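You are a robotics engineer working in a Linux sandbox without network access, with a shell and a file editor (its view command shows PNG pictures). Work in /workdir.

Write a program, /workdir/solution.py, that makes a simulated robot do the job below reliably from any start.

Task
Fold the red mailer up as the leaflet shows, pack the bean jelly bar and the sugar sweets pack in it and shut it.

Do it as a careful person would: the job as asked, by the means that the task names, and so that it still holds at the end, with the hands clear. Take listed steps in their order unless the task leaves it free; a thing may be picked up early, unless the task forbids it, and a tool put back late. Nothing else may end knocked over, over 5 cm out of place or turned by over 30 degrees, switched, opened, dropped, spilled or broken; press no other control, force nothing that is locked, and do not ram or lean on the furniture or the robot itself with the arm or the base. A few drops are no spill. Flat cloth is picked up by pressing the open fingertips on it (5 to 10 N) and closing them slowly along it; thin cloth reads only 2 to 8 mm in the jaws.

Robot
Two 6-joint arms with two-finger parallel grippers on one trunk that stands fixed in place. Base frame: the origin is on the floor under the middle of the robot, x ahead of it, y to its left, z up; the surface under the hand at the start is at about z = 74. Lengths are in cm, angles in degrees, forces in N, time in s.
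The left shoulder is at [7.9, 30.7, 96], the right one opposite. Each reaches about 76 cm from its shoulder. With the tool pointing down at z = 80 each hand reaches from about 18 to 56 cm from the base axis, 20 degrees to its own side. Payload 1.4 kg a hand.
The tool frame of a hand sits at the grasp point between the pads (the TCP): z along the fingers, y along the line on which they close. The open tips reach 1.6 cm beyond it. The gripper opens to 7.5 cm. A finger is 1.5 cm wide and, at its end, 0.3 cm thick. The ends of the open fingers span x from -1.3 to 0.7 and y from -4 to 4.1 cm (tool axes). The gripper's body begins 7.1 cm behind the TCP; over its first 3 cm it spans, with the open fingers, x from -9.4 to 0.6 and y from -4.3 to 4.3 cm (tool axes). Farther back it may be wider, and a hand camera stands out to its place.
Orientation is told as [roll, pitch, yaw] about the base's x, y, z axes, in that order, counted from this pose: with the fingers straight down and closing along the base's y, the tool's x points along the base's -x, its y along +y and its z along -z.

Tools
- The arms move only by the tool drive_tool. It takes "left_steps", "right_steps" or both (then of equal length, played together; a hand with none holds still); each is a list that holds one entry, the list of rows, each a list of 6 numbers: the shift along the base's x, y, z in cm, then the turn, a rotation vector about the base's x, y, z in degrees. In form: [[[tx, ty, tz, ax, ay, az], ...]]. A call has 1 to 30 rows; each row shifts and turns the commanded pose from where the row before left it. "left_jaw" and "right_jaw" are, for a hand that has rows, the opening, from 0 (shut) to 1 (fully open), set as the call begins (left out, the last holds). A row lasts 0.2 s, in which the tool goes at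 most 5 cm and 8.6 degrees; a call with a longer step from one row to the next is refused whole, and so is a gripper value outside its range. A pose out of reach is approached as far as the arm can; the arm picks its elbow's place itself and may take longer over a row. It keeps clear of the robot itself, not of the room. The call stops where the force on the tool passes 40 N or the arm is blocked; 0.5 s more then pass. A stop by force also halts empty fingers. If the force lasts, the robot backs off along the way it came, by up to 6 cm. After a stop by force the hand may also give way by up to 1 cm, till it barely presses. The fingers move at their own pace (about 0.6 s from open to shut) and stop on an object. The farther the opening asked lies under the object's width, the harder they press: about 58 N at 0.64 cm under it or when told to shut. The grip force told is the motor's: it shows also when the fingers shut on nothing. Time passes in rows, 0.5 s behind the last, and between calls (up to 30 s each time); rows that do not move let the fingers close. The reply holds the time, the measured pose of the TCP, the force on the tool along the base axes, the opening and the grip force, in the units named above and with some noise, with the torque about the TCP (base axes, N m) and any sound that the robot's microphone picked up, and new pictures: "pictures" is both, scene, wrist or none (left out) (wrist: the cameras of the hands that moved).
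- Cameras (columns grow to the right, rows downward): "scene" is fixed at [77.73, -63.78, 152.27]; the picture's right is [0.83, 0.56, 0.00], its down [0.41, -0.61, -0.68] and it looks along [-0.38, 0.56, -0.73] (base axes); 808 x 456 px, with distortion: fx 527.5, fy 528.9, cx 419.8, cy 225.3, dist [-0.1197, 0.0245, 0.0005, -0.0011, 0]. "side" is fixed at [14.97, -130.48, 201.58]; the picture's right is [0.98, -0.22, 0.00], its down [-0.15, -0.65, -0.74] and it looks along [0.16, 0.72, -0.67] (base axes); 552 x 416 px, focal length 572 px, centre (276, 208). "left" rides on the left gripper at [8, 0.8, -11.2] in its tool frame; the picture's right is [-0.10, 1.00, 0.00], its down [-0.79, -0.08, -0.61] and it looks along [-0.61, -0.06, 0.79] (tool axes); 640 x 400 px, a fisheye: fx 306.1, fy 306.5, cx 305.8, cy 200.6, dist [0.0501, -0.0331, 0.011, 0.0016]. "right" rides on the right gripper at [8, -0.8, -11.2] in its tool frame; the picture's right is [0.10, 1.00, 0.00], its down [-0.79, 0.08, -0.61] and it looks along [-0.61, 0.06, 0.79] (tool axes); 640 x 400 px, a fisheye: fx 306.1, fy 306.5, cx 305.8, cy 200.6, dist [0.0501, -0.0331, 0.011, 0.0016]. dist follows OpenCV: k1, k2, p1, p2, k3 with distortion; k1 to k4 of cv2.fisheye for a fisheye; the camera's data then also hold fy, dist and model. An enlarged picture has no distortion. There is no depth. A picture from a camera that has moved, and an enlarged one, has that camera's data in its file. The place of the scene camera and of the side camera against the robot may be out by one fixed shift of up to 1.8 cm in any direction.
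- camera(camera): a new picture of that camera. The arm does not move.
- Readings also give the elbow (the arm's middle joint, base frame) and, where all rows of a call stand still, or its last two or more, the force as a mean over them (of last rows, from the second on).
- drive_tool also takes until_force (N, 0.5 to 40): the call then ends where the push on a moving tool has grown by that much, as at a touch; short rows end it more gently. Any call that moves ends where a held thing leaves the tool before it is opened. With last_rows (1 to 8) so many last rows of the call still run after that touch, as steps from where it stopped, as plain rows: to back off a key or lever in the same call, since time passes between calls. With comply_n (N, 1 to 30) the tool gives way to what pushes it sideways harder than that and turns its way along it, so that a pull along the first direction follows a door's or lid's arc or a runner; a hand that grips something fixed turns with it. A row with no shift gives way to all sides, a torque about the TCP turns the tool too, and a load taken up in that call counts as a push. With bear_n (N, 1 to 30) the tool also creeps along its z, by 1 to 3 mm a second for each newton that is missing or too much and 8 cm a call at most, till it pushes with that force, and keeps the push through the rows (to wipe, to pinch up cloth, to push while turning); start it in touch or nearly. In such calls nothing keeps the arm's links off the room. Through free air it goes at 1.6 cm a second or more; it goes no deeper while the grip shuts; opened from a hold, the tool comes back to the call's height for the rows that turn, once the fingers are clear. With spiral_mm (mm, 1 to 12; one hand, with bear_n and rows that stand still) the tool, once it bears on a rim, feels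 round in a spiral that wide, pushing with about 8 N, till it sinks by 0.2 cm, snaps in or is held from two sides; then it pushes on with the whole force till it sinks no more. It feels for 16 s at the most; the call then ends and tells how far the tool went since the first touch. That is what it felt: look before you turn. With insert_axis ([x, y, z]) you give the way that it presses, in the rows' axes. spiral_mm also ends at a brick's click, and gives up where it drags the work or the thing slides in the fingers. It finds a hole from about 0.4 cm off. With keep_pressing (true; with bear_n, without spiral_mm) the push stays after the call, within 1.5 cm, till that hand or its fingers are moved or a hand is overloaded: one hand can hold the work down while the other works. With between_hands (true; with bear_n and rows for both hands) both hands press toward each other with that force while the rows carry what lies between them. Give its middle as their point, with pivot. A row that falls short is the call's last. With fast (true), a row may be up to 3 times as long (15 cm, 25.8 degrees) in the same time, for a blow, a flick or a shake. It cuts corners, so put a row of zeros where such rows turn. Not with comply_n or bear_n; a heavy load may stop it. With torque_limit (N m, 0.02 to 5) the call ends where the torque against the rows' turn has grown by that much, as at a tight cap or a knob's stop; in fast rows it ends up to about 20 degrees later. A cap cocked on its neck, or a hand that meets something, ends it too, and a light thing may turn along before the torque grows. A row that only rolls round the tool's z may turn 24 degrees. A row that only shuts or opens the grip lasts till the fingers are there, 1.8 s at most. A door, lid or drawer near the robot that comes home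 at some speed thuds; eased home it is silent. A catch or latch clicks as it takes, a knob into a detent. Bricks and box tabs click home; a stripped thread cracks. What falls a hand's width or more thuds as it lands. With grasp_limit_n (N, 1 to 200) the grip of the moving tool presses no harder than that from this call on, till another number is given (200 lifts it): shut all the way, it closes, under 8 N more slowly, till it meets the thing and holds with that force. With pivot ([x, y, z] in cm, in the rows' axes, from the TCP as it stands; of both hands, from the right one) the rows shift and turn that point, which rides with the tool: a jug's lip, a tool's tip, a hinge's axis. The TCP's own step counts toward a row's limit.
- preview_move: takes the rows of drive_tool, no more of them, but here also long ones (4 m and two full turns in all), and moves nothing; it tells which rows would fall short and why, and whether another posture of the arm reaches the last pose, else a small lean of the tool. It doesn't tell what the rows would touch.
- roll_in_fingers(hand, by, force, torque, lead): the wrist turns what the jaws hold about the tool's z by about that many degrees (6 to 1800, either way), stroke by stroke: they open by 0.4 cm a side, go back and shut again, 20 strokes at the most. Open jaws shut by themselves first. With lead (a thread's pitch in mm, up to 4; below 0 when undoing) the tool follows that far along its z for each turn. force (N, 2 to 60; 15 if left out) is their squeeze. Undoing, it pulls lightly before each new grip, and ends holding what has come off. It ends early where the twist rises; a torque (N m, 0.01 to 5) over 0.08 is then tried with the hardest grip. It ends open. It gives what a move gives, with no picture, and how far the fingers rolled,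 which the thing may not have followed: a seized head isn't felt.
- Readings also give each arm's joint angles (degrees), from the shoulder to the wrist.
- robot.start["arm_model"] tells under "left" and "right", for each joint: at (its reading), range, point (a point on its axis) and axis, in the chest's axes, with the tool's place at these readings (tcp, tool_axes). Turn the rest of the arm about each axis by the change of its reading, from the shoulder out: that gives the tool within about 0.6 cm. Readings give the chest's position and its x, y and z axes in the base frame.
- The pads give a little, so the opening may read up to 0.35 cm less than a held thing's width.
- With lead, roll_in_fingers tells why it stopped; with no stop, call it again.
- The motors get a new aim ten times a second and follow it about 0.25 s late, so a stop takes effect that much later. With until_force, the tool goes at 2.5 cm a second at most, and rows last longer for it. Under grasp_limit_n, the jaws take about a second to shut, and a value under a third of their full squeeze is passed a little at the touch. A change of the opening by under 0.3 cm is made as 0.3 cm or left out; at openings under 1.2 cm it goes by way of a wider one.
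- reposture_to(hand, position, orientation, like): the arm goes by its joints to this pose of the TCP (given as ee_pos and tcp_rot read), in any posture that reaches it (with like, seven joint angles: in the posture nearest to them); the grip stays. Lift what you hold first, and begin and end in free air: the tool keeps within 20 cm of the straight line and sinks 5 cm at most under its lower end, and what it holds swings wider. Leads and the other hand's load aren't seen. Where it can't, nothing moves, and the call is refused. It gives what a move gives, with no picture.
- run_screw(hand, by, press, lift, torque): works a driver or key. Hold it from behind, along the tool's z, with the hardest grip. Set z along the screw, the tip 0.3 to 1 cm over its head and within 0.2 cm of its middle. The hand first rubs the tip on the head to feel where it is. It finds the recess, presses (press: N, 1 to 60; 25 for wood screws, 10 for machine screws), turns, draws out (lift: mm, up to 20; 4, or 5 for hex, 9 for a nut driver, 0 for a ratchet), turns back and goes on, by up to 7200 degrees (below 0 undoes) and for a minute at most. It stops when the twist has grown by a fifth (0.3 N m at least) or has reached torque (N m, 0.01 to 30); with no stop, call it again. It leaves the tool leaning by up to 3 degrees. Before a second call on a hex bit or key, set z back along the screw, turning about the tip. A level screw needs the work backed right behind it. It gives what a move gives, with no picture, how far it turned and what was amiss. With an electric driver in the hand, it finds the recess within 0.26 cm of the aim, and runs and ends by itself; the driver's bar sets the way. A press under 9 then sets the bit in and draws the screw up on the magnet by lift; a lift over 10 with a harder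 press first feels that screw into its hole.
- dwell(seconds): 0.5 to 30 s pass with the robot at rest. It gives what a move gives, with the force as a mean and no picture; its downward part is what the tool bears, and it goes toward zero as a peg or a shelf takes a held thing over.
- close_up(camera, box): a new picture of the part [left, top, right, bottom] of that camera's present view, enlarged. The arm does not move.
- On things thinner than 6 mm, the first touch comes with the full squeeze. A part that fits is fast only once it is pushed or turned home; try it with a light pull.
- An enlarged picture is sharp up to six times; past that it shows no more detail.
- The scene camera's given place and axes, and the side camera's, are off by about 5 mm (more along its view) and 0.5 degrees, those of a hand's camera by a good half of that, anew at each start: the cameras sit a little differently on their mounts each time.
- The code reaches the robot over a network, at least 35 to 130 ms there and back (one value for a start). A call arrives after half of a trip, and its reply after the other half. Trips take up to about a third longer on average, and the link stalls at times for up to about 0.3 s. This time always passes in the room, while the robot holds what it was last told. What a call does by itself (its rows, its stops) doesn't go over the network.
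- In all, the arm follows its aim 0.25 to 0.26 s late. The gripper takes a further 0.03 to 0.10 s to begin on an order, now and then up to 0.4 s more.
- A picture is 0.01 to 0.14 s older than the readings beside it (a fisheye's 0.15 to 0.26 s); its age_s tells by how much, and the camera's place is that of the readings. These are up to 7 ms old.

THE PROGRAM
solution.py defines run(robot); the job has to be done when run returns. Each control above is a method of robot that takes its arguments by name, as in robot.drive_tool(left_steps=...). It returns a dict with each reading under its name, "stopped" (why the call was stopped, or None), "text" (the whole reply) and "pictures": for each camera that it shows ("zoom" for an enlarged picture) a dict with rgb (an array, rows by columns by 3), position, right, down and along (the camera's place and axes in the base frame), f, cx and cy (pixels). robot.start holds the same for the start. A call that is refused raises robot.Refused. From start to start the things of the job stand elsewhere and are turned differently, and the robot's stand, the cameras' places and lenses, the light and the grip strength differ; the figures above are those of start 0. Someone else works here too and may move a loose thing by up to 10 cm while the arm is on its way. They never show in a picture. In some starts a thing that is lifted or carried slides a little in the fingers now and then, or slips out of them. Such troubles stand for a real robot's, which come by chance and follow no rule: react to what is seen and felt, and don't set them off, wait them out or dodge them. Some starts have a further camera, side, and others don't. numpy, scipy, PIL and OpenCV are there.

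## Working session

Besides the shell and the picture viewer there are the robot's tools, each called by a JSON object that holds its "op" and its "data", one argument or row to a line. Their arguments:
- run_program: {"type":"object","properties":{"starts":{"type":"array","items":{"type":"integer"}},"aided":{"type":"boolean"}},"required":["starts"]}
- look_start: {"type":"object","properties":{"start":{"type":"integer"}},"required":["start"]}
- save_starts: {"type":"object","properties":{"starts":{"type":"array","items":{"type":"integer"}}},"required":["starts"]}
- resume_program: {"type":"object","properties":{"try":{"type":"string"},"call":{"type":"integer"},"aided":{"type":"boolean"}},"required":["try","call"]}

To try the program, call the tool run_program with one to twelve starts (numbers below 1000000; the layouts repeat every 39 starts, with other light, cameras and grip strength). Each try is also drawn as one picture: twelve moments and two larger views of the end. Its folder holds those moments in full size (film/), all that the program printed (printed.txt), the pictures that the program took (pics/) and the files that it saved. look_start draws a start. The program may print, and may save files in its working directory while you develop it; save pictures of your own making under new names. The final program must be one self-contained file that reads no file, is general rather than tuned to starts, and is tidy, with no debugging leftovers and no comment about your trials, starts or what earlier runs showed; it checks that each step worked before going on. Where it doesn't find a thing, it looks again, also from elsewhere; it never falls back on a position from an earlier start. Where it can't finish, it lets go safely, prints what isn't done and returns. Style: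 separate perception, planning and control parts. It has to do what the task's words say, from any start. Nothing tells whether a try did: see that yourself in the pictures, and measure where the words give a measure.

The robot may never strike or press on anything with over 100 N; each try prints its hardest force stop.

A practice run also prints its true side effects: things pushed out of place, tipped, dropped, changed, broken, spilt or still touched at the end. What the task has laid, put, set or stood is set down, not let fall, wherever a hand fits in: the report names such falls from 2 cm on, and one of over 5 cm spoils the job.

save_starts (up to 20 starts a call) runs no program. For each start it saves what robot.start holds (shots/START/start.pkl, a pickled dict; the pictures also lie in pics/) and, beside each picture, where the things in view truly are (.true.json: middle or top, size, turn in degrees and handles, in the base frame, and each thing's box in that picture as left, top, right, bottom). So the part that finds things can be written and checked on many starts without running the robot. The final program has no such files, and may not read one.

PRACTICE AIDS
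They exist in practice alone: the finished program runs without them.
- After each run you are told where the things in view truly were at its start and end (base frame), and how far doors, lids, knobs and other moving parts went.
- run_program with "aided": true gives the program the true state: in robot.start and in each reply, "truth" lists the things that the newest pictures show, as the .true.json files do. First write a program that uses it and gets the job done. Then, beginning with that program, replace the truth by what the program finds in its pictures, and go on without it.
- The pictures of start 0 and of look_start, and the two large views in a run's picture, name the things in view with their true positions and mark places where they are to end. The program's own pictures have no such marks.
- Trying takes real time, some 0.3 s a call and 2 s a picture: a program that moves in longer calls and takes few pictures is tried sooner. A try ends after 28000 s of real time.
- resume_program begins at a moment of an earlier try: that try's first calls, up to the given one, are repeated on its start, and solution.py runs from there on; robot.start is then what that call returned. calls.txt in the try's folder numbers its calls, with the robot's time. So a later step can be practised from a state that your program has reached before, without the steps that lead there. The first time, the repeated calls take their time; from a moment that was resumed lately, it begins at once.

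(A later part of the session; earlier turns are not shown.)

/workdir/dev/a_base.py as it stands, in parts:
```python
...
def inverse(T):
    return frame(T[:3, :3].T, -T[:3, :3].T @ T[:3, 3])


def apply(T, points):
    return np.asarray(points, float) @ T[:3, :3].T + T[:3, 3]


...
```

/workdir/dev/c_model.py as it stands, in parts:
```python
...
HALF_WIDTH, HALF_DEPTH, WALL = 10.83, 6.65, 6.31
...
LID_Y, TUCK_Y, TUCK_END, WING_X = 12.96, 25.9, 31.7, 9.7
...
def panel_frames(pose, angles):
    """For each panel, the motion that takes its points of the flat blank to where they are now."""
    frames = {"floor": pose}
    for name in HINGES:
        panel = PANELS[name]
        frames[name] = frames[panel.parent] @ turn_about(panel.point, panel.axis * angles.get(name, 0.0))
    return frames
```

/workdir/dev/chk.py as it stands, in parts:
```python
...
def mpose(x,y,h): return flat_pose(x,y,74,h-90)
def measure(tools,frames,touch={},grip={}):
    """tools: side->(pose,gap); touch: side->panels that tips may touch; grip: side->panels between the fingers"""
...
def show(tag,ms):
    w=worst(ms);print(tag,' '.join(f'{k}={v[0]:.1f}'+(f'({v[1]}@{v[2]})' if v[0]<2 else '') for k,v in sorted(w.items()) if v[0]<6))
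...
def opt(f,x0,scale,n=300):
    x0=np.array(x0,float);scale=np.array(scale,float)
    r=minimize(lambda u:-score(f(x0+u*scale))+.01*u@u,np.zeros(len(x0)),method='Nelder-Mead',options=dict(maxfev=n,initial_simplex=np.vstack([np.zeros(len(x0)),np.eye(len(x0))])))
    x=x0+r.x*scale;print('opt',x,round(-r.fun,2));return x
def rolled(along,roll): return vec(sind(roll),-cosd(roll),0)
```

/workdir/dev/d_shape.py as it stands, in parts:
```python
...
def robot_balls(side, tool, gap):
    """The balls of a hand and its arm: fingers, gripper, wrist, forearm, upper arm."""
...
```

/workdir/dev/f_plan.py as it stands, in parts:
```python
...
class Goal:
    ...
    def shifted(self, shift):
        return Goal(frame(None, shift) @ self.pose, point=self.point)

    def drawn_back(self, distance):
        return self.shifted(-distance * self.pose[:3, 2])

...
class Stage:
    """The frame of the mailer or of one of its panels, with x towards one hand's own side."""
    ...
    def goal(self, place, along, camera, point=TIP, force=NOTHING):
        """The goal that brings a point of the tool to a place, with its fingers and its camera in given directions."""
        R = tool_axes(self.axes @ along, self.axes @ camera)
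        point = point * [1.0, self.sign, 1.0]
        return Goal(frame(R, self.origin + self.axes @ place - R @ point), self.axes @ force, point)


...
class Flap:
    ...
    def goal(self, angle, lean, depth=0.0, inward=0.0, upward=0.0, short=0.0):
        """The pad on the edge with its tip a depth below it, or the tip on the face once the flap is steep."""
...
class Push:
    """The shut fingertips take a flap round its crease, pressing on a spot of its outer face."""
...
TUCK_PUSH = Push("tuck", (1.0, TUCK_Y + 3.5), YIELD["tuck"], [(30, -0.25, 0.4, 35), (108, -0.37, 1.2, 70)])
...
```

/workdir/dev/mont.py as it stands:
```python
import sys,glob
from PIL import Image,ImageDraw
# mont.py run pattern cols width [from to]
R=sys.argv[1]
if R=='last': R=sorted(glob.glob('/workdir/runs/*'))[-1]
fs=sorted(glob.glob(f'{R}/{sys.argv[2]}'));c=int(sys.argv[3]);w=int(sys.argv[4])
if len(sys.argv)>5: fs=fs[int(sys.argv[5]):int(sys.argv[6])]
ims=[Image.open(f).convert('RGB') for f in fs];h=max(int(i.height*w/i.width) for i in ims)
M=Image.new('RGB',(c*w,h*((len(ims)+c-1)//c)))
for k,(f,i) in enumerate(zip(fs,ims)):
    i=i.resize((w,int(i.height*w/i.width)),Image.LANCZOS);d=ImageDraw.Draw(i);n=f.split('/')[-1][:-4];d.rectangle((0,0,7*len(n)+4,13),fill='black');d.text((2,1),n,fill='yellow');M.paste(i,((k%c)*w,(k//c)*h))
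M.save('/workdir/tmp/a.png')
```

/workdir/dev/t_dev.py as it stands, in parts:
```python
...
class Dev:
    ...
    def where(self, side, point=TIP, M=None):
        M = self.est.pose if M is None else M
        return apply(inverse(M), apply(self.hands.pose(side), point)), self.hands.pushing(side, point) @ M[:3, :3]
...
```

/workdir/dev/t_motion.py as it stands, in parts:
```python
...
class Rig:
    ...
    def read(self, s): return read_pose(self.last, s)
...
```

{"op": "resume_program", "data": {
  "try": "064_start0",
  "call": 509,
  "aided": true
}}

```text
start 0: the program ran to its end; ended at 1110 s after 68 calls; force stops 0; side effects: none; picture: runs/065_start0/film.png
truly, at the start (base frame, cm): red mailer middle [33.7, -12.4, 74.1], turned -80.0 degrees; bean jelly bar middle [48.9, 19.3, 74.9], turned 72.0 degrees; red mailer inside top [34.1, -12.3, 74.3], turned -80.0 degrees; sugar sweets pack middle [55.3, -33.0, 74.9], turned 94.0 degrees; red mailer right inner wall middle [37.3, -33.0, 74.1], turned to 0.0 degrees (shut 90.0, open 0.0); red mailer right front ear middle [26.5, -27.4, 74.1], turned to -0.0 degrees (shut 90.0, open 0.0); red mailer right wall top middle [36.7, -29.6, 74.1], turned to 0.0 degrees (shut 90.0, open 0.0); red mailer right outer wall middle [36.1, -26.2, 74.1], turned to 0.0 degrees (shut 90.0, open 0.0); red mailer left inner wall middle [30.0, 8.2, 74.1], turned to 0.0 degrees (shut 90.0, open 0.0); red mailer left wall top middle [30.6, 4.8, 74.1], turned to 0.0 degrees (shut 90.0, open 0.0); red mailer right back ear middle [45.5, -24.0, 74.1], turned to 0.0 degrees (shut 90.0, open 0.0); red mailer left outer wall middle [31.2, 1.4, 74.1], turned to 0.0 degrees (shut 90.0, open 0.0); red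 mailer left back ear middle [40.9, 2.5, 74.1], turned to 0.0 degrees (shut 90.0, open 0.0); red mailer front wall middle [24.0, -14.1, 74.1], turned to 0.0 degrees (shut 90.0, open 0.0)
truly, at the end (base frame, cm): red mailer middle [43.3, -1.9, 74.1], turned -93.0 degrees; bean jelly bar middle [47.2, -1.5, 75.2], turned 87.0 degrees; red mailer inside top [43.7, -1.9, 74.3], turned -93.0 degrees; sugar sweets pack middle [41.4, -2.0, 75.2], turned 86.0 degrees; red mailer right lid wing middle [42.8, -11.0, 83.2], turned to 103.3 degrees (shut 90.0, open 0.0); red mailer right wall top middle [42.7, -12.4, 80.4], turned to 91.5 degrees (shut 90.0, open 0.0); red mailer right outer wall middle [42.6, -12.7, 77.3], turned to 89.6 degrees (shut 90.0, open 0.0); red mailer right inner wall middle [42.7, -12.0, 77.3], turned to 87.9 degrees (shut 90.0, open 0.0); red mailer left lid wing middle [43.8, 7.8, 83.1], turned to 90.7 degrees (shut 90.0, open 0.0); red mailer left wall top middle [43.9, 8.6, 80.5], turned to 88.1 degrees (shut 90.0, open 0.0); red mailer tuck flap middle [37.3, -1.5, 89.4], turned to 35.4 degrees (shut 90.0, open 0.0); red mailer left outer wall middle [43.9, 9.0, 77.3], turned to 89.6 degrees (shut 90.0, open 0.0); red mailer left inner wall middle [43.9, 8.3, 77.4], turned to 91.2 degrees (shut 90.0, open 0.0); red mailer lid middle [44.9, -2.0, 84.8], turned to 47.0 degrees (shut 90.0, open 0.0); red mailer front wall middle [36.6, -1.5, 77.3], turned to 89.5 degrees (shut 90.0, open 0.0); red mailer back wall middle [49.8, -2.2, 77.3], turned to 91.2 degrees (shut 90.0, open 0.0)
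truly, parts that move: red mailer right inner wall turns from 90 (shut) to 0 (open) degrees: 0 at the start, 0 to 87.9 on the way, 87.9 at the end; red mailer right front ear turns from 90 (shut) to 0 (open) degrees: -0 at the start, -0 to -0 on the way, -0 at the end; red mailer right wall top turns from 90 (shut) to 0 (open) degrees: 0 at the start, 0 to 91.5 on the way, 91.5 at the end; red mailer right outer wall turns from 90 (shut) to 0 (open) degrees: 0 at the start, 0 to 89.6 on the way, 89.6 at the end; red mailer left inner wall turns from 90 (shut) to 0 (open) degrees: 0 at the start, 0 to 91.2 on the way, 91.2 at the end; red mailer left wall top turns from 90 (shut) to 0 (open) degrees: 0 at the start, 0 to 88.2 on the way, 88.1 at the end; red mailer right back ear turns from 90 (shut) to 0 (open) degrees: 0 at the start, 0 to 0 on the way, 0 at the end; red mailer left outer wall turns from 90 (shut) to 0 (open) degrees: 0 at the start, 0 to 89.6 on the way, 89.6 at the end
```

```bash
cd /workdir; cat $(ls -d runs/* | tail -1)/log.txt | cut -c1-220; python3 dev/mont.py last 'pics/*zoom.png' 4 390
```

```text
tuck gap 0.19
[516] hold: [41.2, -1.6, 74.0, -3.2, 0.0] front=89.4 back=89.2 lid=7.6 front_earR=89.6 back_earR=89.6 outerR=89.6 rimR=91.5 innerR=87.9 wingR=103.4 front_earL=89.6 back_earL=89.6 outerL=89.6 rimL=88.1 innerL=91.2
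[526] wingL at 45: [41.2, -1.6, 74.0, -2.9, 0.0] lid=9.8 tuck=-5.8 wingL=40.4
     [[-12.67, 3.87, 12.94], [3.08, -2.09, -1.41]] 1.57
[532] wingL at 95: [41.2, -1.6, 74.0, -2.9, 0.0] wingL=102.4
     [[-9.64, 2.17, 12.67], [2.26, 1.09, -0.2]] -1.08
[538] wingL at 140: [41.2, -1.6, 74.0, -2.9, 0.0] tuck=-4.3 wingL=140.5
     [[-7.33, 3.18, 12.24], [0.87, 0.68, 1.55]] -1.36
[543] wingL at 166: [41.2, -1.6, 74.2, -2.9, 1.7] tuck=-2.2 wingL=166.4
     [[-6.29, 4.61, 12.14], [-4.22, -7.65, 7.72]] -0.74
[544] held: [41.2, -1.6, 74.2, -2.9, 1.7] 
[548] wingL free: [41.2, -1.6, 74.0, -2.9, 0.0] wingL=90.7
SAVED wingL call 549
  [550] stopped in row 24 (right hand): the arm was blocked; the commanded pose is now the measured one
[551] tuck bent: [44.1, -2.0, 74.0, -2.2, 0.0] lid=15.6 tuck=67.1
  [552] stopped in row 15 (right hand): the arm was blocked; the commanded pose is now the measured one
[557] tuck free: [43.3, -1.9, 74.0, -3.4, 0.0] lid=10.1 tuck=35.0
SAVED tucked call 558
[564] lid 13.1: [43.3, -1.9, 74.0, -3.4, 0.0] back=91.2 lid=19.8
     [[1.32, 1.08, 20.38], [0.77, -0.74, 1.13]] [-0.0, 0.61, -3.49]
[566] lid 25: [43.3, -1.9, 74.0, -3.4, 0.0] lid=38.7
     [[1.81, -2.38, 17.65], [1.41, -2.55, 4.89]] [0.0, 1.64, -6.26]
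[568] lid 45: [43.3, -1.9, 74.0, -3.4, 0.0] lid=54.8
     [[1.76, -5.24, 14.69], [1.23, -2.75, 5.38]] [-0.0, 3.3, -5.38]
[570] lid 62: [43.3, -1.9, 74.0, -3.4, 0.0] lid=69.3
     [[1.58, -7.17, 11.31], [0.89, -2.15, 4.93]] [0.0, 3.45, -3.81]
[572] lid 80: [43.3, -1.9, 74.0, -3.4, 0.0] lid=86.0
     [[1.33, -8.36, 6.72], [1.88, -2.77, 8.61]] [-0.0, 3.0, -2.58]
[576] lid free: [43.3, -1.9, 74.0, -3.4, 0.0] lid=47.0
SAVED ajar call 577
```

View /workdir/tmp/a.png

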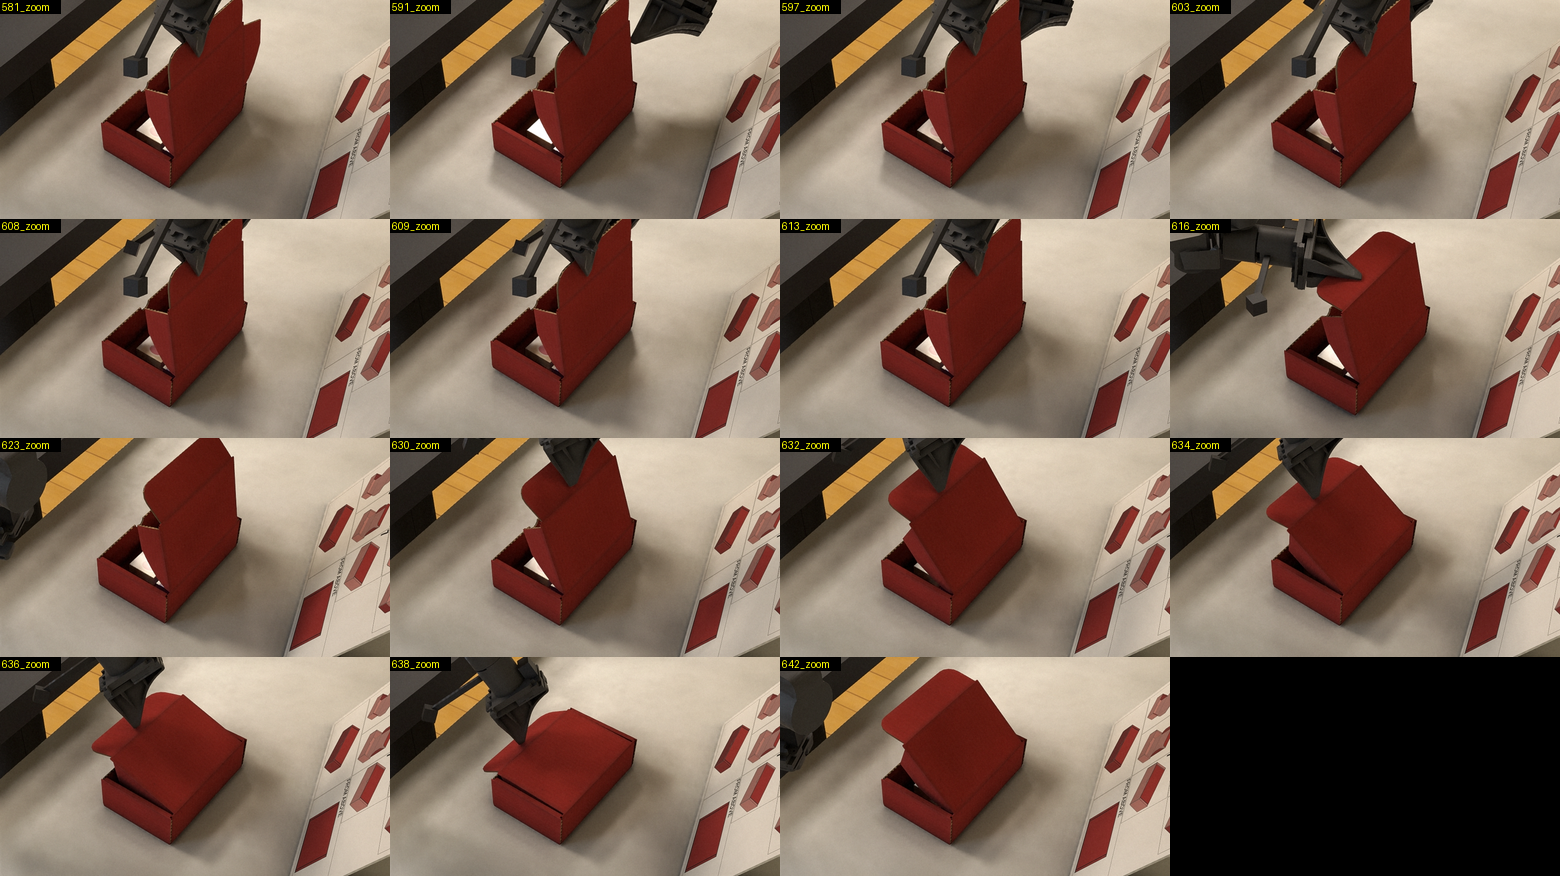

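```bash
cd /workdir; cat > tmp/p17.py <<'E'
exec(open('/workdir/dev/chk.py').read())
A=dict(front=89.2,back=90,wingR=90,wingL=90,**{k+t:90 for k in ('front_ear','back_ear','outer','rim','inner') for t in 'LR'})
def stop(M,x): return Stage(M,'left').goal((x[3],HALF_DEPTH+x[4],0),(x[0],x[1],-1),rolled(0,x[2]))
def f(x):
    out=[]
    for M in (mpose(43.3,-2,-3),mpose(38,0,4)):
        F=panel_frames(M,{**A,'lid':45,'tuck':50}); G=stop(M,[*x,0,1.0])
        for g in (G,G.drawn_back(3).shifted(2*M[:3,1])): out.append(measure({'left':(g.pose,0)},F,grip={'left':('back','floor')}))
    return out
x=opt(f,[-1.2,0,83],[.3,.15,30],200); show('stop',f(x))
M=mpose(40,0,0)
for x in ([-1.2,0,90],[-1.2,-.1,90],[-1.2,-.2,90],[-1.5,-.15,90],[-1,-.1,120],[-1,0,150]):
    G=stop(M,[*x,0,1.0]); b=robot_balls('left',G.pose,0); L=apply(inverse(M),b[:,:3]); k=(L[:,2]-b[:,3]*.5<6.5)&(L[:,0]>-10.8); i=np.argmin(np.where(k,L[:,1]-b[:,3],99))
    print(x,np.round(L[i],1),round(L[i,1]-b[i,3]-6.78,2),end=' '); show('',f(x))
E
time python3 tmp/p17.py
```

```text
opt [-1.17  0.01 83.34] -1.25
stop lcard=-0.9(lid:26@0) lslack=2.5 ltable=-0.0(@0)
[-1.2, 0, 90] [-6.9  4.8  6.8] -3.53  lcard=-1.5(lid:23@2) lslack=2.9 ltable=-0.3(@0)
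[-1.2, -0.1, 90] [-6.8  5.4  7. ] -2.84  lcard=-1.2(lid:26@2) lslack=1.5(@1) ltable=-0.3(@0)
[-1.2, -0.2, 90] [-4.8  7.5  5. ] -0.46  lcard=-1.4(lid:26@0) lslack=0.0(@1) ltable=-0.2(@0)
[-1.5, -0.15, 90] [-7.5  5.7  6.4] -2.6  lcard=-0.9(lid:26@0) lslack=1.4(@1) ltable=-1.9(@0)
[-1, -0.1, 120] [-7.7  5.5  6.1] -2.75  lcard=-0.9(lid:25@0) lslack=1.9(@1) ltable=2.1
[-1, 0, 150] [-6.5 -0.9  7. ] -9.13  lcard=-2.8(lid:38@0) lslack=-1.6(@1) ltable=3.2
real	0m1.758s
user	0m1.205s
sys	0m0.250s
```

```bash
cd /workdir; cat > tmp/p17.py <<'E'
exec(open('/workdir/dev/chk.py').read())
A=dict(front=89.2,back=90,wingR=90,wingL=90,**{k+t:90 for k in ('front_ear','back_ear','outer','rim','inner') for t in 'LR'})
def stop(M,x): return Stage(M,'left').goal((x[3],HALF_DEPTH+x[4],0),(x[0],x[1],-1),rolled(0,x[2]))
def f(x,Ms):
    out=[]
    for M in Ms:
        G=stop(M,x)
        for lid,t in ((47,35),(60,70),(64,106),(72,100)):
            B={**A,'lid':lid,'tuck':t}; F=panel_frames(M,B); P=Push('tuck',(-x[3]+.5,TUCK_Y+4.4),38,TUCK_PUSH.keys)
            out.append(measure({'left':(G.pose,0),'right':(P.goal(M,'right',B,t).pose,0)},F,grip={'left':('back','floor')},touch={'right':('tuck','front')}))
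    return out
for Ms in ([mpose(43.3,-2,-3)],[mpose(39,0,0)],[mpose(38,0,25)]):
  M=Ms[0]
  for x in ([-1,-.1,90,6.5,.7],[-1,-.2,90,6,.6],[-1,-.3,90,4,.5],[-.8,-.4,90,3,.5]):
    G=stop(M,x); b=robot_balls('left',G.pose,0); L=apply(inverse(M),b[:,:3]); k=(L[:,2]-b[:,3]*.5<6.5)&(L[:,0]>-10.8); i=np.argmin(np.where(k,L[:,1]-b[:,3],99))
    print(x,np.round(L[i],1),round(L[i,1]-b[i,3]-6.78,2),end=' '); show('',f(x,Ms))
E
time python3 tmp/p17.py
```

```text
[-1, -0.1, 90, 6.5, 0.7] [-9.2  6.9  7. ] -1.03  hands=2.1 lcard=-1.5(outerL:22@0) lslack=3.0 ltable=1.2(@0) rcard=4.2 rslack=5.9
[-1, -0.2, 90, 6, 0.6] [-10.3   7.2   5.4] -0.77  hands=2.2 lcard=-0.9(back_earL:22@0) lslack=1.6(@0) ltable=1.2(@0) rcard=4.2 rslack=6.0
[-1, -0.3, 90, 4, 0.5] [-8.3  7.6  5.4] -0.35  hands=2.8 lcard=-0.5(wingL:26@0) lslack=0.1(@0) ltable=1.3(@0) rcard=4.2
[-0.8, -0.4, 90, 3, 0.5] [-3.3  7.2  0.4] -0.17  hands=2.8 lcard=0.5(lid:22@0) lslack=-2.1(@0) ltable=3.0 rcard=4.2
[-1, -0.1, 90, 6.5, 0.7] [-9.2  6.9  7. ] -1.03  hands=2.5 lcard=-1.5(outerL:22@0) lslack=5.5 ltable=1.2(@0) rcard=4.2 rtrunk=2.5
[-1, -0.2, 90, 6, 0.6] [-10.3   7.2   5.4] -0.77  hands=2.7 lcard=-0.9(back_earL:22@0) lslack=5.3 ltable=1.2(@0) rcard=4.2 rtrunk=2.5
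[-1, -0.3, 90, 4, 0.5] [-8.3  7.6  5.4] -0.35  hands=3.1 lcard=-0.5(wingL:26@0) lslack=3.8 ltable=1.3(@0) rcard=4.2 rtrunk=2.5
[-0.8, -0.4, 90, 3, 0.5] [-3.3  7.2  0.4] -0.17  hands=2.6 lcard=0.5(lid:22@0) lslack=1.5(@0) ltable=3.0 rcard=4.2 rtrunk=2.5
[-1, -0.1, 90, 6.5, 0.7] [-9.2  6.9  7. ] -1.03  hands=4.5 lcard=-1.5(outerL:22@0) ltable=1.2(@0) rcard=4.2 rslack=4.0 rtrunk=1.4(@3)
[-1, -0.2, 90, 6, 0.6] [-10.3   7.2   5.4] -0.77  hands=4.9 lcard=-0.9(back_earL:22@0) ltable=1.2(@0) rcard=4.2 rslack=3.9 rtrunk=1.6(@3)
[-1, -0.3, 90, 4, 0.5] [-8.3  7.6  5.4] -0.35  hands=5.4 lcard=-0.5(wingL:26@0) ltable=1.3(@0) rcard=4.2 rslack=3.5 rtrunk=2.3
[-0.8, -0.4, 90, 3, 0.5] [-3.3  7.2  0.4] -0.17  hands=5.5 lcard=0.5(lid:22@0) ltable=3.0 rcard=4.2 rslack=3.3 rtrunk=2.6
real	0m0.747s
user	0m0.803s
sys	0m0.072s
```

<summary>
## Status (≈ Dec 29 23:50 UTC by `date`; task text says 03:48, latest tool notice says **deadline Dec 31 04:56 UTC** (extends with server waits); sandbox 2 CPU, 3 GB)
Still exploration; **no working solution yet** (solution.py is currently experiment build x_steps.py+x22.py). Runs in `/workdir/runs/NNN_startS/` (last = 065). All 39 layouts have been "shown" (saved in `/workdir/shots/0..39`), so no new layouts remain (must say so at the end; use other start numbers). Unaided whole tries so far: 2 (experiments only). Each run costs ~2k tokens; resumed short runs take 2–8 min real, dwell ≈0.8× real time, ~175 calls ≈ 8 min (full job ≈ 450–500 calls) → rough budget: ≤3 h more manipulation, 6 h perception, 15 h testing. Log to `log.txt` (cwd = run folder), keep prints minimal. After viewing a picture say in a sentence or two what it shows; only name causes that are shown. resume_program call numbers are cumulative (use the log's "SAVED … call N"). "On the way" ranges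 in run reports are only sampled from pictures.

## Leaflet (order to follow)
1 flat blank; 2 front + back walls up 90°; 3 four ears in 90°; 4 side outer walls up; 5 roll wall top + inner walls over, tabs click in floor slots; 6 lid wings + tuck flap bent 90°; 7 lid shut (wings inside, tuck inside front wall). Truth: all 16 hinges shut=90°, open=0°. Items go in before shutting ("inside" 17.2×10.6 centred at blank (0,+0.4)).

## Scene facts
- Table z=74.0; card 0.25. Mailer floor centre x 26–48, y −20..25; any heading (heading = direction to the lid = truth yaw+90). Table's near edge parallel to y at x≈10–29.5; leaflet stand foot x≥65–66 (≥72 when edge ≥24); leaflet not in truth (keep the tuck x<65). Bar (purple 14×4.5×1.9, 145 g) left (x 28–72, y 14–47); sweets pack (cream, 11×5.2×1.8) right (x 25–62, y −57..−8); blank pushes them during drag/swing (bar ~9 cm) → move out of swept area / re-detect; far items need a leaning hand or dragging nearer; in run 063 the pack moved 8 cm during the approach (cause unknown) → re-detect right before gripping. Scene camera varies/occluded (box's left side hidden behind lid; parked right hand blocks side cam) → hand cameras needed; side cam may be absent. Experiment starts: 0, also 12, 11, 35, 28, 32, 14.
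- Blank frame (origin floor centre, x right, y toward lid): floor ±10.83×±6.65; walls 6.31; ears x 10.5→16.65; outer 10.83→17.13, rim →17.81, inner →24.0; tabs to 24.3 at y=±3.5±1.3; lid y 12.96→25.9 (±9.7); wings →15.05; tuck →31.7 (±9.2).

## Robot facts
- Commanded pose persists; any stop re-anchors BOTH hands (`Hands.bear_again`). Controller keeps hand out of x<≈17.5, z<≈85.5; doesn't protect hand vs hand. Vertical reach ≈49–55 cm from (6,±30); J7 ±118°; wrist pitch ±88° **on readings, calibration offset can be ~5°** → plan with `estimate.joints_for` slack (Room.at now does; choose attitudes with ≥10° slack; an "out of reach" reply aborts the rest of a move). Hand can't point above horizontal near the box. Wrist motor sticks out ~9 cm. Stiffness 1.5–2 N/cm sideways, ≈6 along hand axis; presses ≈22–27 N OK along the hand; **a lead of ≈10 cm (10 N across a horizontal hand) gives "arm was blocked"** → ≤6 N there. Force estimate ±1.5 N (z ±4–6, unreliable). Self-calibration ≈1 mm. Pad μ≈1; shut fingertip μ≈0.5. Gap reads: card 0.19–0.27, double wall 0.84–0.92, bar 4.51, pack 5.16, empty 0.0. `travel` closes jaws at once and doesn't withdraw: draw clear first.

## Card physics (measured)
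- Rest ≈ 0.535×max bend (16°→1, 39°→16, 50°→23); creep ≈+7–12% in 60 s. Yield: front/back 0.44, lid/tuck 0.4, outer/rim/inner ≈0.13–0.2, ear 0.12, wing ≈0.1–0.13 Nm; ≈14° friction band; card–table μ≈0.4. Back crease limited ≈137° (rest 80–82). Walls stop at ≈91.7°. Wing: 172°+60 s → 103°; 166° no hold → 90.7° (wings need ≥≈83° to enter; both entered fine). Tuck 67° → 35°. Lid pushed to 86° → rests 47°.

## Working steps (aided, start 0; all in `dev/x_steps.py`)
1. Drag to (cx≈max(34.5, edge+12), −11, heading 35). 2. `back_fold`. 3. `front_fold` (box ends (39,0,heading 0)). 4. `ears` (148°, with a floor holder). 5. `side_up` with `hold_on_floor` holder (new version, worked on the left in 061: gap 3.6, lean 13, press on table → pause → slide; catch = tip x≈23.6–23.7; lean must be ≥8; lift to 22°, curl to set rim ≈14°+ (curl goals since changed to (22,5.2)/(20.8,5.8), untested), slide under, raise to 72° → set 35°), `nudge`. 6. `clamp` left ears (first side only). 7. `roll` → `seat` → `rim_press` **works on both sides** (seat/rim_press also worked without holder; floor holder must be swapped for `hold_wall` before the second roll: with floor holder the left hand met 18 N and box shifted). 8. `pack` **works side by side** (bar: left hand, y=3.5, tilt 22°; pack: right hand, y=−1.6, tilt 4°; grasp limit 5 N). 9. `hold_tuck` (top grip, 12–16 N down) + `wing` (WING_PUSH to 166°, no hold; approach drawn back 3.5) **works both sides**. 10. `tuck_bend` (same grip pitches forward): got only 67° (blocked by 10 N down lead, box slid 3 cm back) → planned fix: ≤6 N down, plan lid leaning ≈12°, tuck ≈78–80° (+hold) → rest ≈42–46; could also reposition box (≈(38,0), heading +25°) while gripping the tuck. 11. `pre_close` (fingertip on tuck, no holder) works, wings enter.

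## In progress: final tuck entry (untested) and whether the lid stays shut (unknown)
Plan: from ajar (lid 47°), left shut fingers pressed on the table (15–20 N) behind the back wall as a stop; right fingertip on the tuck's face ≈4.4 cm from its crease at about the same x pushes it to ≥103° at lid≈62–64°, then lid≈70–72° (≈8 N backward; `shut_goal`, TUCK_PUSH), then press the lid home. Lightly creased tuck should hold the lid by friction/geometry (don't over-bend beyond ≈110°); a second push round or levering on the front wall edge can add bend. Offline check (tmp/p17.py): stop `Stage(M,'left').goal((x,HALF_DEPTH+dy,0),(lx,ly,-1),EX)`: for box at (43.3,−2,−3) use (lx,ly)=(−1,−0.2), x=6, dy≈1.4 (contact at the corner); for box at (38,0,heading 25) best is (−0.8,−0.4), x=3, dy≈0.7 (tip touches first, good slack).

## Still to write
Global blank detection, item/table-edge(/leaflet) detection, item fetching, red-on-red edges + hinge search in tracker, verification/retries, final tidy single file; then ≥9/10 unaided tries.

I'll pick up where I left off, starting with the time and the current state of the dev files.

```bash
cd /workdir; ls; ls dev; wc -l dev/*.py; cat dev/mk.sh
```

```text
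__pycache__
dev
pics
runs
shots
solution.py
start0
tmp
a_base.py
b_kin.py
c_model.py
cam.py
chk.py
d_shape.py
e1.py
e10.py
e2.py
e3.py
e4.py
e5.py
e6.py
e7.py
e8.py
e9.py
e_track.py
f_plan.py
g_hands.py
lib.py
mk.sh
mont.py
t_dev.py
t_flat.py
t_motion.py
x1.py
x10.py
x11.py
x12.py
x13.py
x14.py
x15.py
x16.py
x17.py
x18.py
x19.py
x2.py
x20.py
x21.py
x22.py
x2b.py
x3.py
x4.py
x5.py
x6.py
x7.py
x8.py
x9.py
x_steps.py
   151 dev/a_base.py
    81 dev/b_kin.py
    67 dev/c_model.py
    22 dev/cam.py
    36 dev/chk.py
   100 dev/d_shape.py
    19 dev/e1.py
    31 dev/e10.py
    22 dev/e2.py
    32 dev/e3.py
    28 dev/e4.py
    26 dev/e5.py
    14 dev/e6.py
    30 dev/e7.py
    32 dev/e8.py
    28 dev/e9.py
   232 dev/e_track.py
   335 dev/f_plan.py
   152 dev/g_hands.py
    22 dev/lib.py
    12 dev/mont.py
   146 dev/t_dev.py
    59 dev/t_flat.py
   110 dev/t_motion.py
    64 dev/x1.py
    95 dev/x10.py
    97 dev/x11.py
   107 dev/x12.py
   106 dev/x13.py
   106 dev/x14.py
   117 dev/x15.py
   116 dev/x16.py
   144 dev/x17.py
    19 dev/x18.py
     6 dev/x19.py
    36 dev/x2.py
     5 dev/x20.py
     5 dev/x21.py
     3 dev/x22.py
    36 dev/x2b.py
    14 dev/x3.py
    20 dev/x4.py
    47 dev/x5.py
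    20 dev/x6.py
    32 dev/x7.py
    20 dev/x8.py
    48 dev/x9.py
   189 dev/x_steps.py
  3239 total
#!/bin/bash
cd /workdir/dev; cat a_base.py b_kin.py c_model.py d_shape.py e_track.py f_plan.py g_hands.py t_dev.py "$@" > ../solution.py; python3 -m py_compile ../solution.py
```

```bash
cd /workdir; cat dev/a_base.py dev/b_kin.py dev/c_model.py dev/d_shape.py
```

```text
import numpy as np
import cv2
from scipy.spatial.transform import Rotation

# ----------------------------------------------------------------------------
# Geometry helpers
# ----------------------------------------------------------------------------
EX, EY, EZ = np.eye(3)
TOOL_DOWN = np.diag([-1.0, 1.0, -1.0])
SIDES = ("left", "right")


def vec(*values):
    return np.array(values, float)


def unit(v):
    v = np.asarray(v, float)
    return v / max(np.linalg.norm(v), 1e-12)


def cosd(a):
    return np.cos(np.radians(a))


def sind(a):
    return np.sin(np.radians(a))


def wrap(a):
    return (a + 180.0) % 360.0 - 180.0


def heading(v):
    return float(np.degrees(np.arctan2(v[1], v[0])))


def rotvec(v):
    """Rotation matrix of a rotation vector in degrees."""
    return cv2.Rodrigues(np.radians(np.asarray(v, float)))[0]


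def turn_of(R):
    """Rotation vector in degrees of a rotation matrix."""
    return Rotation.from_matrix(R).as_rotvec(degrees=True)


def frame(R=None, p=None):
    T = np.eye(4)
    if R is not None:
        T[:3, :3] = R
    if p is not None:
        T[:3, 3] = p
    return T


def inverse(T):
    return frame(T[:3, :3].T, -T[:3, :3].T @ T[:3, 3])


def apply(T, points):
    return np.asarray(points, float) @ T[:3, :3].T + T[:3, 3]


def turn_about(point, turn):
    """Rigid motion that turns about an axis through a point."""
    R = rotvec(turn)
    return frame(R, point - R @ point)


def flat_pose(x, y, z, yaw):
    return frame(rotvec(EZ * yaw), (x, y, z))


def tool_axes(along, across):
    """Tool orientation with the fingers along one direction and x as near as can be to another."""
    z = unit(along)
    x = unit(across - z * np.dot(across, z))
    return np.column_stack([x, np.cross(z, x), z])


def blend(A, B, s):
    """The pose a share s of the way from A to B."""
    R = rotvec(turn_of(B[:3, :3] @ A[:3, :3].T) * s) @ A[:3, :3]
    return frame(R, A[:3, 3] + (B[:3, 3] - A[:3, 3]) * s)


def read_pose(reply, side):
    R = Rotation.from_euler("xyz", reply[side + "_tcp_rot"], degrees=True).as_matrix()
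    return frame(R @ TOOL_DOWN, reply[side + "_ee_pos"])


# ----------------------------------------------------------------------------
# Cameras
# ----------------------------------------------------------------------------
class Picture:
    """A picture with its lens and its pose (columns: right, down, along)."""

    def __init__(self, data):
        self.rgb = np.ascontiguousarray(data["rgb"])
        self.height, self.width = self.rgb.shape[:2]
        R = np.column_stack([data["right"], data["down"], data["along"]])
        u, _, vt = np.linalg.svd(R)
        self.pose = frame(u @ vt, data["position"])
        self.focal = vec(data["f"], data.get("fy", data["f"]))
        self.centre = vec(data["cx"], data["cy"])
        self.model = data.get("model")
        self.dist = np.asarray(data.get("dist", np.zeros(5)), float)

    def pixels(self, local):
        """Pixels of points given in the camera's own axes."""
        x, y, z = local[..., 0], local[..., 1], local[..., 2]
        k = self.dist
        if self.model == "fisheye":
            r = np.hypot(x, y) + 1e-9
            t = np.minimum(np.arctan2(r, z), 1.6)
            t2 = t * t
            s = t * (1 + t2 * (k[0] + t2 * (k[1] + t2 * (k[2] + t2 * k[3])))) / r
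            a, b = x * s, y * s
        else:
            z = np.maximum(z, 1e-3)
            a, b = x / z, y / z
            r2 = np.minimum(a * a + b * b, 1.5)
            s = 1 + r2 * (k[0] + r2 * (k[1] + r2 * k[4]))
            a, b = (a * s + 2 * k[2] * a * b + k[3] * (r2 + 2 * a * a),
                    b * s + k[2] * (r2 + 2 * b * b) + 2 * k[3] * a * b)
        return np.stack([a, b], -1) * self.focal + self.centre

    def project(self, points, pose=None):
        return self.pixels(apply(inverse(self.pose if pose is None else pose), points))

    def rays(self, pixels):
        """Unit rays of pixels, in the camera's own axes."""
        q = (np.asarray(pixels, float).reshape(-1, 2) - self.centre) / self.focal
        k = self.dist
        if self.model == "fisheye":
            r = np.linalg.norm(q, axis=1) + 1e-9
            t = r.copy()
            for _ in range(8):
                t2 = t * t
                t = r / (1 + t2 * (k[0] + t2 * (k[1] + t2 * (k[2] + t2 * k[3]))))
            return np.column_stack([q * (np.sin(t) / r)[:, None], np.cos(t)])
        flat = cv2.undistortPoints(q.reshape(-1, 1, 2), np.eye(3), k).reshape(-1, 2)
        d = np.column_stack([flat, np.ones(len(flat))])
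        return d / np.linalg.norm(d, axis=1)[:, None]

    def on_level(self, pixels, z):
        """Where the rays of pixels meet the level plane at height z."""
        d = self.rays(pixels) @ self.pose[:3, :3].T
        eye = self.pose[:3, 3]
        return eye + d * ((z - eye[2]) / np.minimum(d[:, 2], -1e-3))[:, None]


# ----------------------------------------------------------------------------
# The arms: kinematics and shape
# ----------------------------------------------------------------------------
MIRROR = {"left": 1.0, "right": -1.0}
ARM_ROOT = {"left": vec(6.0, 30.0, 96.0), "right": vec(6.0, -30.0, 96.0)}
SHOULDER_OUT, UPPER_ARM, FOREARM, FOREARM_BEND = 2.0, 26.4, 25.22, 13.76
WRIST_LINK, HAND_LENGTH, HAND_CRANK = 7.4, 16.63, 4.4
JOINT_RANGE = np.array([[-148, 173], [-88, 118], [2, 175], [-88, 88], [2, 178], [-118, 118]], float)


def read_joints(reply, side):
    return np.delete(np.array(reply[side + "_joint angles"], float), 2)


def forward(side, q):
    """Tool pose and the points shoulder, elbow, end of forearm and wrist for six joint angles."""
    s = MIRROR[side]
    out = vec(cosd(q[0]), -s * sind(q[0]), 0.0)
    across = np.cross(EZ, out)

    def leaning(angle):
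        return sind(angle) * out + cosd(angle) * EZ

    shoulder = ARM_ROOT[side] + SHOULDER_OUT * out
    elbow = shoulder + UPPER_ARM * leaning(q[1])
    knuckle = elbow + FOREARM * leaning(q[1] + q[2] - FOREARM_BEND)
    pitch = q[1] + q[2] + q[3]
    wrist = knuckle + WRIST_LINK * leaning(pitch)
    z = cosd(q[4] - 90) * leaning(pitch) + s * sind(q[4] - 90) * across
    x = rotvec(-s * q[5] * z) @ leaning(pitch + 90)
    tool = frame(np.column_stack([x, np.cross(z, x), z]), wrist + HAND_LENGTH * z + HAND_CRANK * x)
    return tool, np.array([shoulder, elbow, knuckle, wrist])


def backward(side, tool):
    """Joint angles for a tool pose, and how many degrees they stay inside their ranges (below 0: out of reach)."""
    s = MIRROR[side]
    x, z = tool[:3, 0], tool[:3, 2]
    w = tool[:3, 3] - HAND_LENGTH * z - HAND_CRANK * x - ARM_ROOT[side]
    azimuth = np.arctan2(w[1], w[0])
    out = vec(np.cos(azimuth), np.sin(azimuth), 0.0)
    across = vec(-out[1], out[0], 0.0)
    pitch = np.arctan2(z @ out, z[2]) % (2 * np.pi)
    swing = np.degrees(np.arcsin(np.clip(s * (z @ across), -1, 1)))
    r = np.hypot(w[0], w[1]) - SHOULDER_OUT - WRIST_LINK * np.sin(pitch)
    h = w[2] - WRIST_LINK * np.cos(pitch)
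    span = np.hypot(r, h)
    c = (span ** 2 - UPPER_ARM ** 2 - FOREARM ** 2) / (2 * UPPER_ARM * FOREARM)
    bend = np.arccos(np.clip(c, -1, 1))
    lean = np.arctan2(r, h) - np.arctan2(FOREARM * np.sin(bend), UPPER_ARM + FOREARM * np.cos(bend))
    back = np.cos(pitch) * out - np.sin(pitch) * EZ
    roll = np.degrees(np.arctan2(-s * (x @ np.cross(z, back)), x @ back))
    q2, q3 = np.degrees(lean), np.degrees(bend) + FOREARM_BEND
    q = vec(-s * np.degrees(azimuth), q2, q3, np.degrees(pitch) - q2 - q3, 90 + swing, roll)
    slack = min(np.min(q - JOINT_RANGE[:, 0]), np.min(JOINT_RANGE[:, 1] - q),
                5.0 * (UPPER_ARM + FOREARM - 0.3 - span))
    return q, float(slack)


def jacobian(side, q):
    """Shift (cm) and turn (radians) of the tool for each radian of each joint."""
    tool = forward(side, q)[0]
    columns = []
    for step in np.eye(6) * 0.01:
        moved = forward(side, q + step)[0]
        spin = moved[:3, :3] @ tool[:3, :3].T
        columns.append(np.r_[moved[:3, 3] - tool[:3, 3], spin[2, 1], spin[0, 2], spin[1, 0]])
    return np.array(columns).T / np.radians(0.01)


JOINT_STIFFNESS = vec(80.0, 80.0, 80.0, 10.0, 10.0, 10.0)
TIP = vec(0.0, 0.0, 1.6)


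def joint_lead(side, q, force, point=TIP, moment=(0.0, 0.0, 0.0)):
    """Degrees by which the aim of the soft joints must lead for a point of the tool to give a force and a moment."""
    arm = forward(side, q)[0][:3, :3] @ point
    torque = jacobian(side, q).T @ np.r_[force, np.cross(arm, force) + moment] / 100.0
    return np.degrees(torque / JOINT_STIFFNESS)


# ----------------------------------------------------------------------------
# The mailer. Its frame: origin under the middle of the floor panel, x to its
# right, y to its back (the lid), z up. Outlines are those of the flat blank.
# ----------------------------------------------------------------------------
CARD = 0.25
HALF_WIDTH, HALF_DEPTH, WALL = 10.83, 6.65, 6.31
EAR_X, RIM_X, INNER_X, INNER_END = 10.5, 17.13, 17.81, 24.0
LID_Y, TUCK_Y, TUCK_END, WING_X = 12.96, 25.9, 31.7, 9.7


class Panel:
    def __init__(self, name, parent, point, axis, outline):
        self.name, self.parent = name, parent
        self.point = vec(point[0], point[1], CARD / 2)
        self.axis = vec(axis[0], axis[1], 0.0)
        outline = np.array(outline, float)
        following = np.roll(outline, -1, 0)
        if np.sum(outline[:, 0] * following[:, 1] - outline[:, 1] * following[:, 0]) < 0:
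            outline = outline[::-1]
        self.outline = outline


def build_panels():
    def both(half):
        return half + [(-x, y) for x, y in half[::-1]]

    front = [(EAR_X, -HALF_DEPTH), (EAR_X, -LID_Y), (1.05, -LID_Y), (0.95, -12.4), (0.5, -11.98)]
    tuck = [(9.2, TUCK_Y), (9.2, 29.8), (9.0, 30.55), (8.5, 31.15), (7.85, 31.55), (7.1, TUCK_END)]
    panels = [
        Panel("floor", None, (0, 0), (1, 0), both([(HALF_WIDTH, -HALF_DEPTH), (HALF_WIDTH, HALF_DEPTH)])),
        Panel("front", "floor", (0, -HALF_DEPTH), (-1, 0), both(front)),
        Panel("back", "floor", (0, HALF_DEPTH), (1, 0), both([(EAR_X, HALF_DEPTH), (EAR_X, LID_Y)])),
        Panel("lid", "back", (0, LID_Y), (1, 0), both([(WING_X, LID_Y), (WING_X, TUCK_Y)])),
        Panel("tuck", "lid", (0, TUCK_Y), (1, 0), both(tuck)),
    ]
    ear = [(EAR_X, 6.95), (16.3, 6.95), (16.65, 7.4), (16.65, 11.15), (14.2, 12.5), (EAR_X, 12.75)]
    wing = [(WING_X, 13.15), (11.3, 13.8), (12.45, 14.75), (13.45, 15.95), (14.6, 17.85), (15.05, 18.9),
            (15.05, 23.45), (WING_X, 25.35)]

    def strip(x0, y0, x1, y1):
        return [(x0, -y0), (x1, -y1), (x1, y1), (x0, y0)]

    for s, tag in ((1, "R"), (-1, "L")):
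        for name, parent, hinge, outline in (
                ("front_ear", "front", EAR_X, [(x, -y) for x, y in ear]),
                ("back_ear", "back", EAR_X, ear),
                ("outer", "floor", HALF_WIDTH, strip(HALF_WIDTH, 6.75, RIM_X, 6.75)),
                ("rim", "outer" + tag, RIM_X, strip(RIM_X, 6.35, INNER_X, 6.33)),
                ("inner", "rim" + tag, INNER_X, strip(INNER_X, 6.33, INNER_END, 6.05)),
                ("wing", "lid", WING_X, wing)):
            panels.append(Panel(name + tag, parent, (s * hinge, 0), (0, -s), [(s * x, y) for x, y in outline]))
    return {panel.name: panel for panel in panels}


PANELS = build_panels()
HINGES = [name for name in PANELS if name != "floor"]


def panel_frames(pose, angles):
    """For each panel, the motion that takes its points of the flat blank to where they are now."""
    frames = {"floor": pose}
    for name in HINGES:
        panel = PANELS[name]
        frames[name] = frames[panel.parent] @ turn_about(panel.point, panel.axis * angles.get(name, 0.0))
    return frames


# ----------------------------------------------------------------------------
# Shapes for keeping clear: the arms as balls (x, y, z, radius), the card as flat panels
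# ----------------------------------------------------------------------------
FINGER_BALLS = np.array([
    [0.0, 0.15, 1.1, 0.55], [-0.1, 0.25, 0.0, 0.65], [-1.3, 0.25, -0.2, 0.6], [-0.1, 0.45, -1.5, 0.7],
    [-1.4, 0.45, -1.6, 0.7], [-2.7, 0.45, -1.7, 0.7], [-0.3, 0.7, -3.2, 0.9], [-2.2, 0.7, -3.3, 0.9],
    [-4.0, 0.7, -3.4, 0.9], [-0.6, 1.1, -5.2, 1.2], [-3.0, 1.1, -5.2, 1.2], [-5.5, 1.1, -5.2, 1.2],
    [-8.2, 1.1, -6.2, 1.2]])
BODY_BALLS = np.array(
    [[x, y, -8.0, 1.5] for x in (-0.8, -3.2, -5.6, -8.0) for y in (-2.9, 0.0, 2.9)]
    + [[-4.4, 0.0, z, 3.1] for z in (-11.0, -14.0, -17.0, -19.0)]
    + [[x, 0.0, -12.0, 1.4] for x in (0.0, 2.0, 4.0, 6.0)] + [[8.6, 0.0, -12.0, 2.4]])
FINGERS = slice(0, 2 * len(FINGER_BALLS))
HAND = slice(0, 2 * len(FINGER_BALLS) + len(BODY_BALLS))
BEAM = vec(-12.0, -42.0, 83.0), vec(12.5, 42.0, 89.5)
FOOTING = vec(-12.0, -45.0, 60.0), vec(16.0, 45.0, 84.0)
MAST = np.array([[0.0, 0.0, z, 3.5] for z in range(90, 135, 3)])


def robot_balls(side, tool, gap):
    """The balls of a hand and its arm: fingers, gripper, wrist, forearm, upper arm."""
    fingers = np.vstack([(FINGER_BALLS + [0, gap / 2, 0, 0]) * [1, s, 1, 1] for s in (1, -1)])
    hand = np.vstack([fingers, BODY_BALLS])
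    hand[:, :3] = apply(tool, hand[:, :3])
    shoulder, elbow, knuckle, wrist = forward(side, backward(side, tool)[0])[1]
    motor = unit(np.cross(np.cross(EZ, wrist - ARM_ROOT[side]), knuckle - wrist))
    arm = [[*(wrist + motor * d), 3.4] for d in (3.0, 6.0)] + [[*(knuckle + motor * 4.0), 4.0]]
    for a, b, count, radius in ((wrist, knuckle, 2, 3.6), (knuckle, elbow, 7, 4.2), (elbow, shoulder, 6, 4.8)):
        arm += [[*(a + (b - a) * k / count), radius] for k in range(count)]
    return np.vstack([hand, arm])


def ball_gap(a, b):
    d = np.linalg.norm(a[:, None, :3] - b[None, :, :3], axis=2)
    return float(np.min(d - a[:, None, 3] - b[None, :, 3]))


def box_gap(balls, low, high):
    outside = np.maximum(np.maximum(low - balls[:, :3], balls[:, :3] - high), 0.0)
    return float(np.min(np.linalg.norm(outside, axis=1) - balls[:, 3]))


def trunk_gap(balls):
    """Room between a hand with its wrist and the robot's own beam and mast."""
    near = balls[:HAND.stop + 6]
    return min(box_gap(near, *BEAM), box_gap(near, *FOOTING), ball_gap(near, MAST))


def panel_borders(outline):
    """Half planes (nx, ny, offset) that bound a panel."""
    hull = cv2.convexHull(outline.astype(np.float32)).reshape(-1, 2).astype(float)
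    along = np.roll(hull, -1, 0) - hull
    normals = np.column_stack([along[:, 1], -along[:, 0]]) / np.linalg.norm(along, axis=1)[:, None]
    normals *= np.sign(np.sum(normals * (hull - hull.mean(0)), axis=1))[:, None]
    return np.column_stack([normals, np.sum(normals * hull, axis=1)])


BORDERS = {name: panel_borders(panel.outline) for name, panel in PANELS.items()}


def beyond_panel(name, flat):
    """How far points of the blank's plane lie outside a panel (below 0: inside)."""
    border = BORDERS[name]
    return np.max(flat[..., :2] @ border[:, :2].T - border[:, 2], axis=-1)


def card_gap(balls, frames, names):
    least = np.inf
    for name in names:
        local = apply(inverse(frames[name]), balls[:, :3])
        d = np.hypot(np.maximum(beyond_panel(name, local), 0.0), local[:, 2] - CARD / 2)
        least = min(least, float(np.min(d - balls[:, 3])) - CARD / 2)
    return least


def cast_on_card(eye, rays, frames):
    """For each ray the number of the first panel that it meets (-1: none) and the distance."""
    first, reach = np.full(len(rays), -1), np.full(len(rays), np.inf)
    for k, name in enumerate(PANELS):
        back = inverse(frames[name])
        origin, local = apply(back, eye), rays @ back[:3, :3].T
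        t = (CARD / 2 - origin[2]) / np.where(np.abs(local[:, 2]) < 1e-6, 1e-6, local[:, 2])
        hit = (t > 0) & (t < reach) & (beyond_panel(name, origin + local * t[:, None]) < 0)
        first[hit], reach[hit] = k, t[hit]
    return first, reach


def hidden_by_robot(eye, rays, reach, balls, margin):
    """Which rays pass through an arm, the mast or the beam before they have gone their reach."""
    balls = np.vstack([balls, MAST])
    towards = balls[:, :3] - eye
    t = rays @ towards.T
    miss = np.sum(towards ** 2, axis=1) - t ** 2
    hidden = np.any((miss < (balls[:, 3] + margin) ** 2) & (t > 0) & (t < reach[:, None] + balls[:, 3]), axis=1)
    steps = np.where(np.abs(rays) < 1e-9, 1e-9, rays)
    a, b = (BEAM[0] - margin - eye) / steps, (BEAM[1] + margin - eye) / steps
    enter, leave = np.minimum(a, b).max(1), np.maximum(a, b).min(1)
    return hidden | ((enter < leave) & (enter > 0) & (enter < reach))
```

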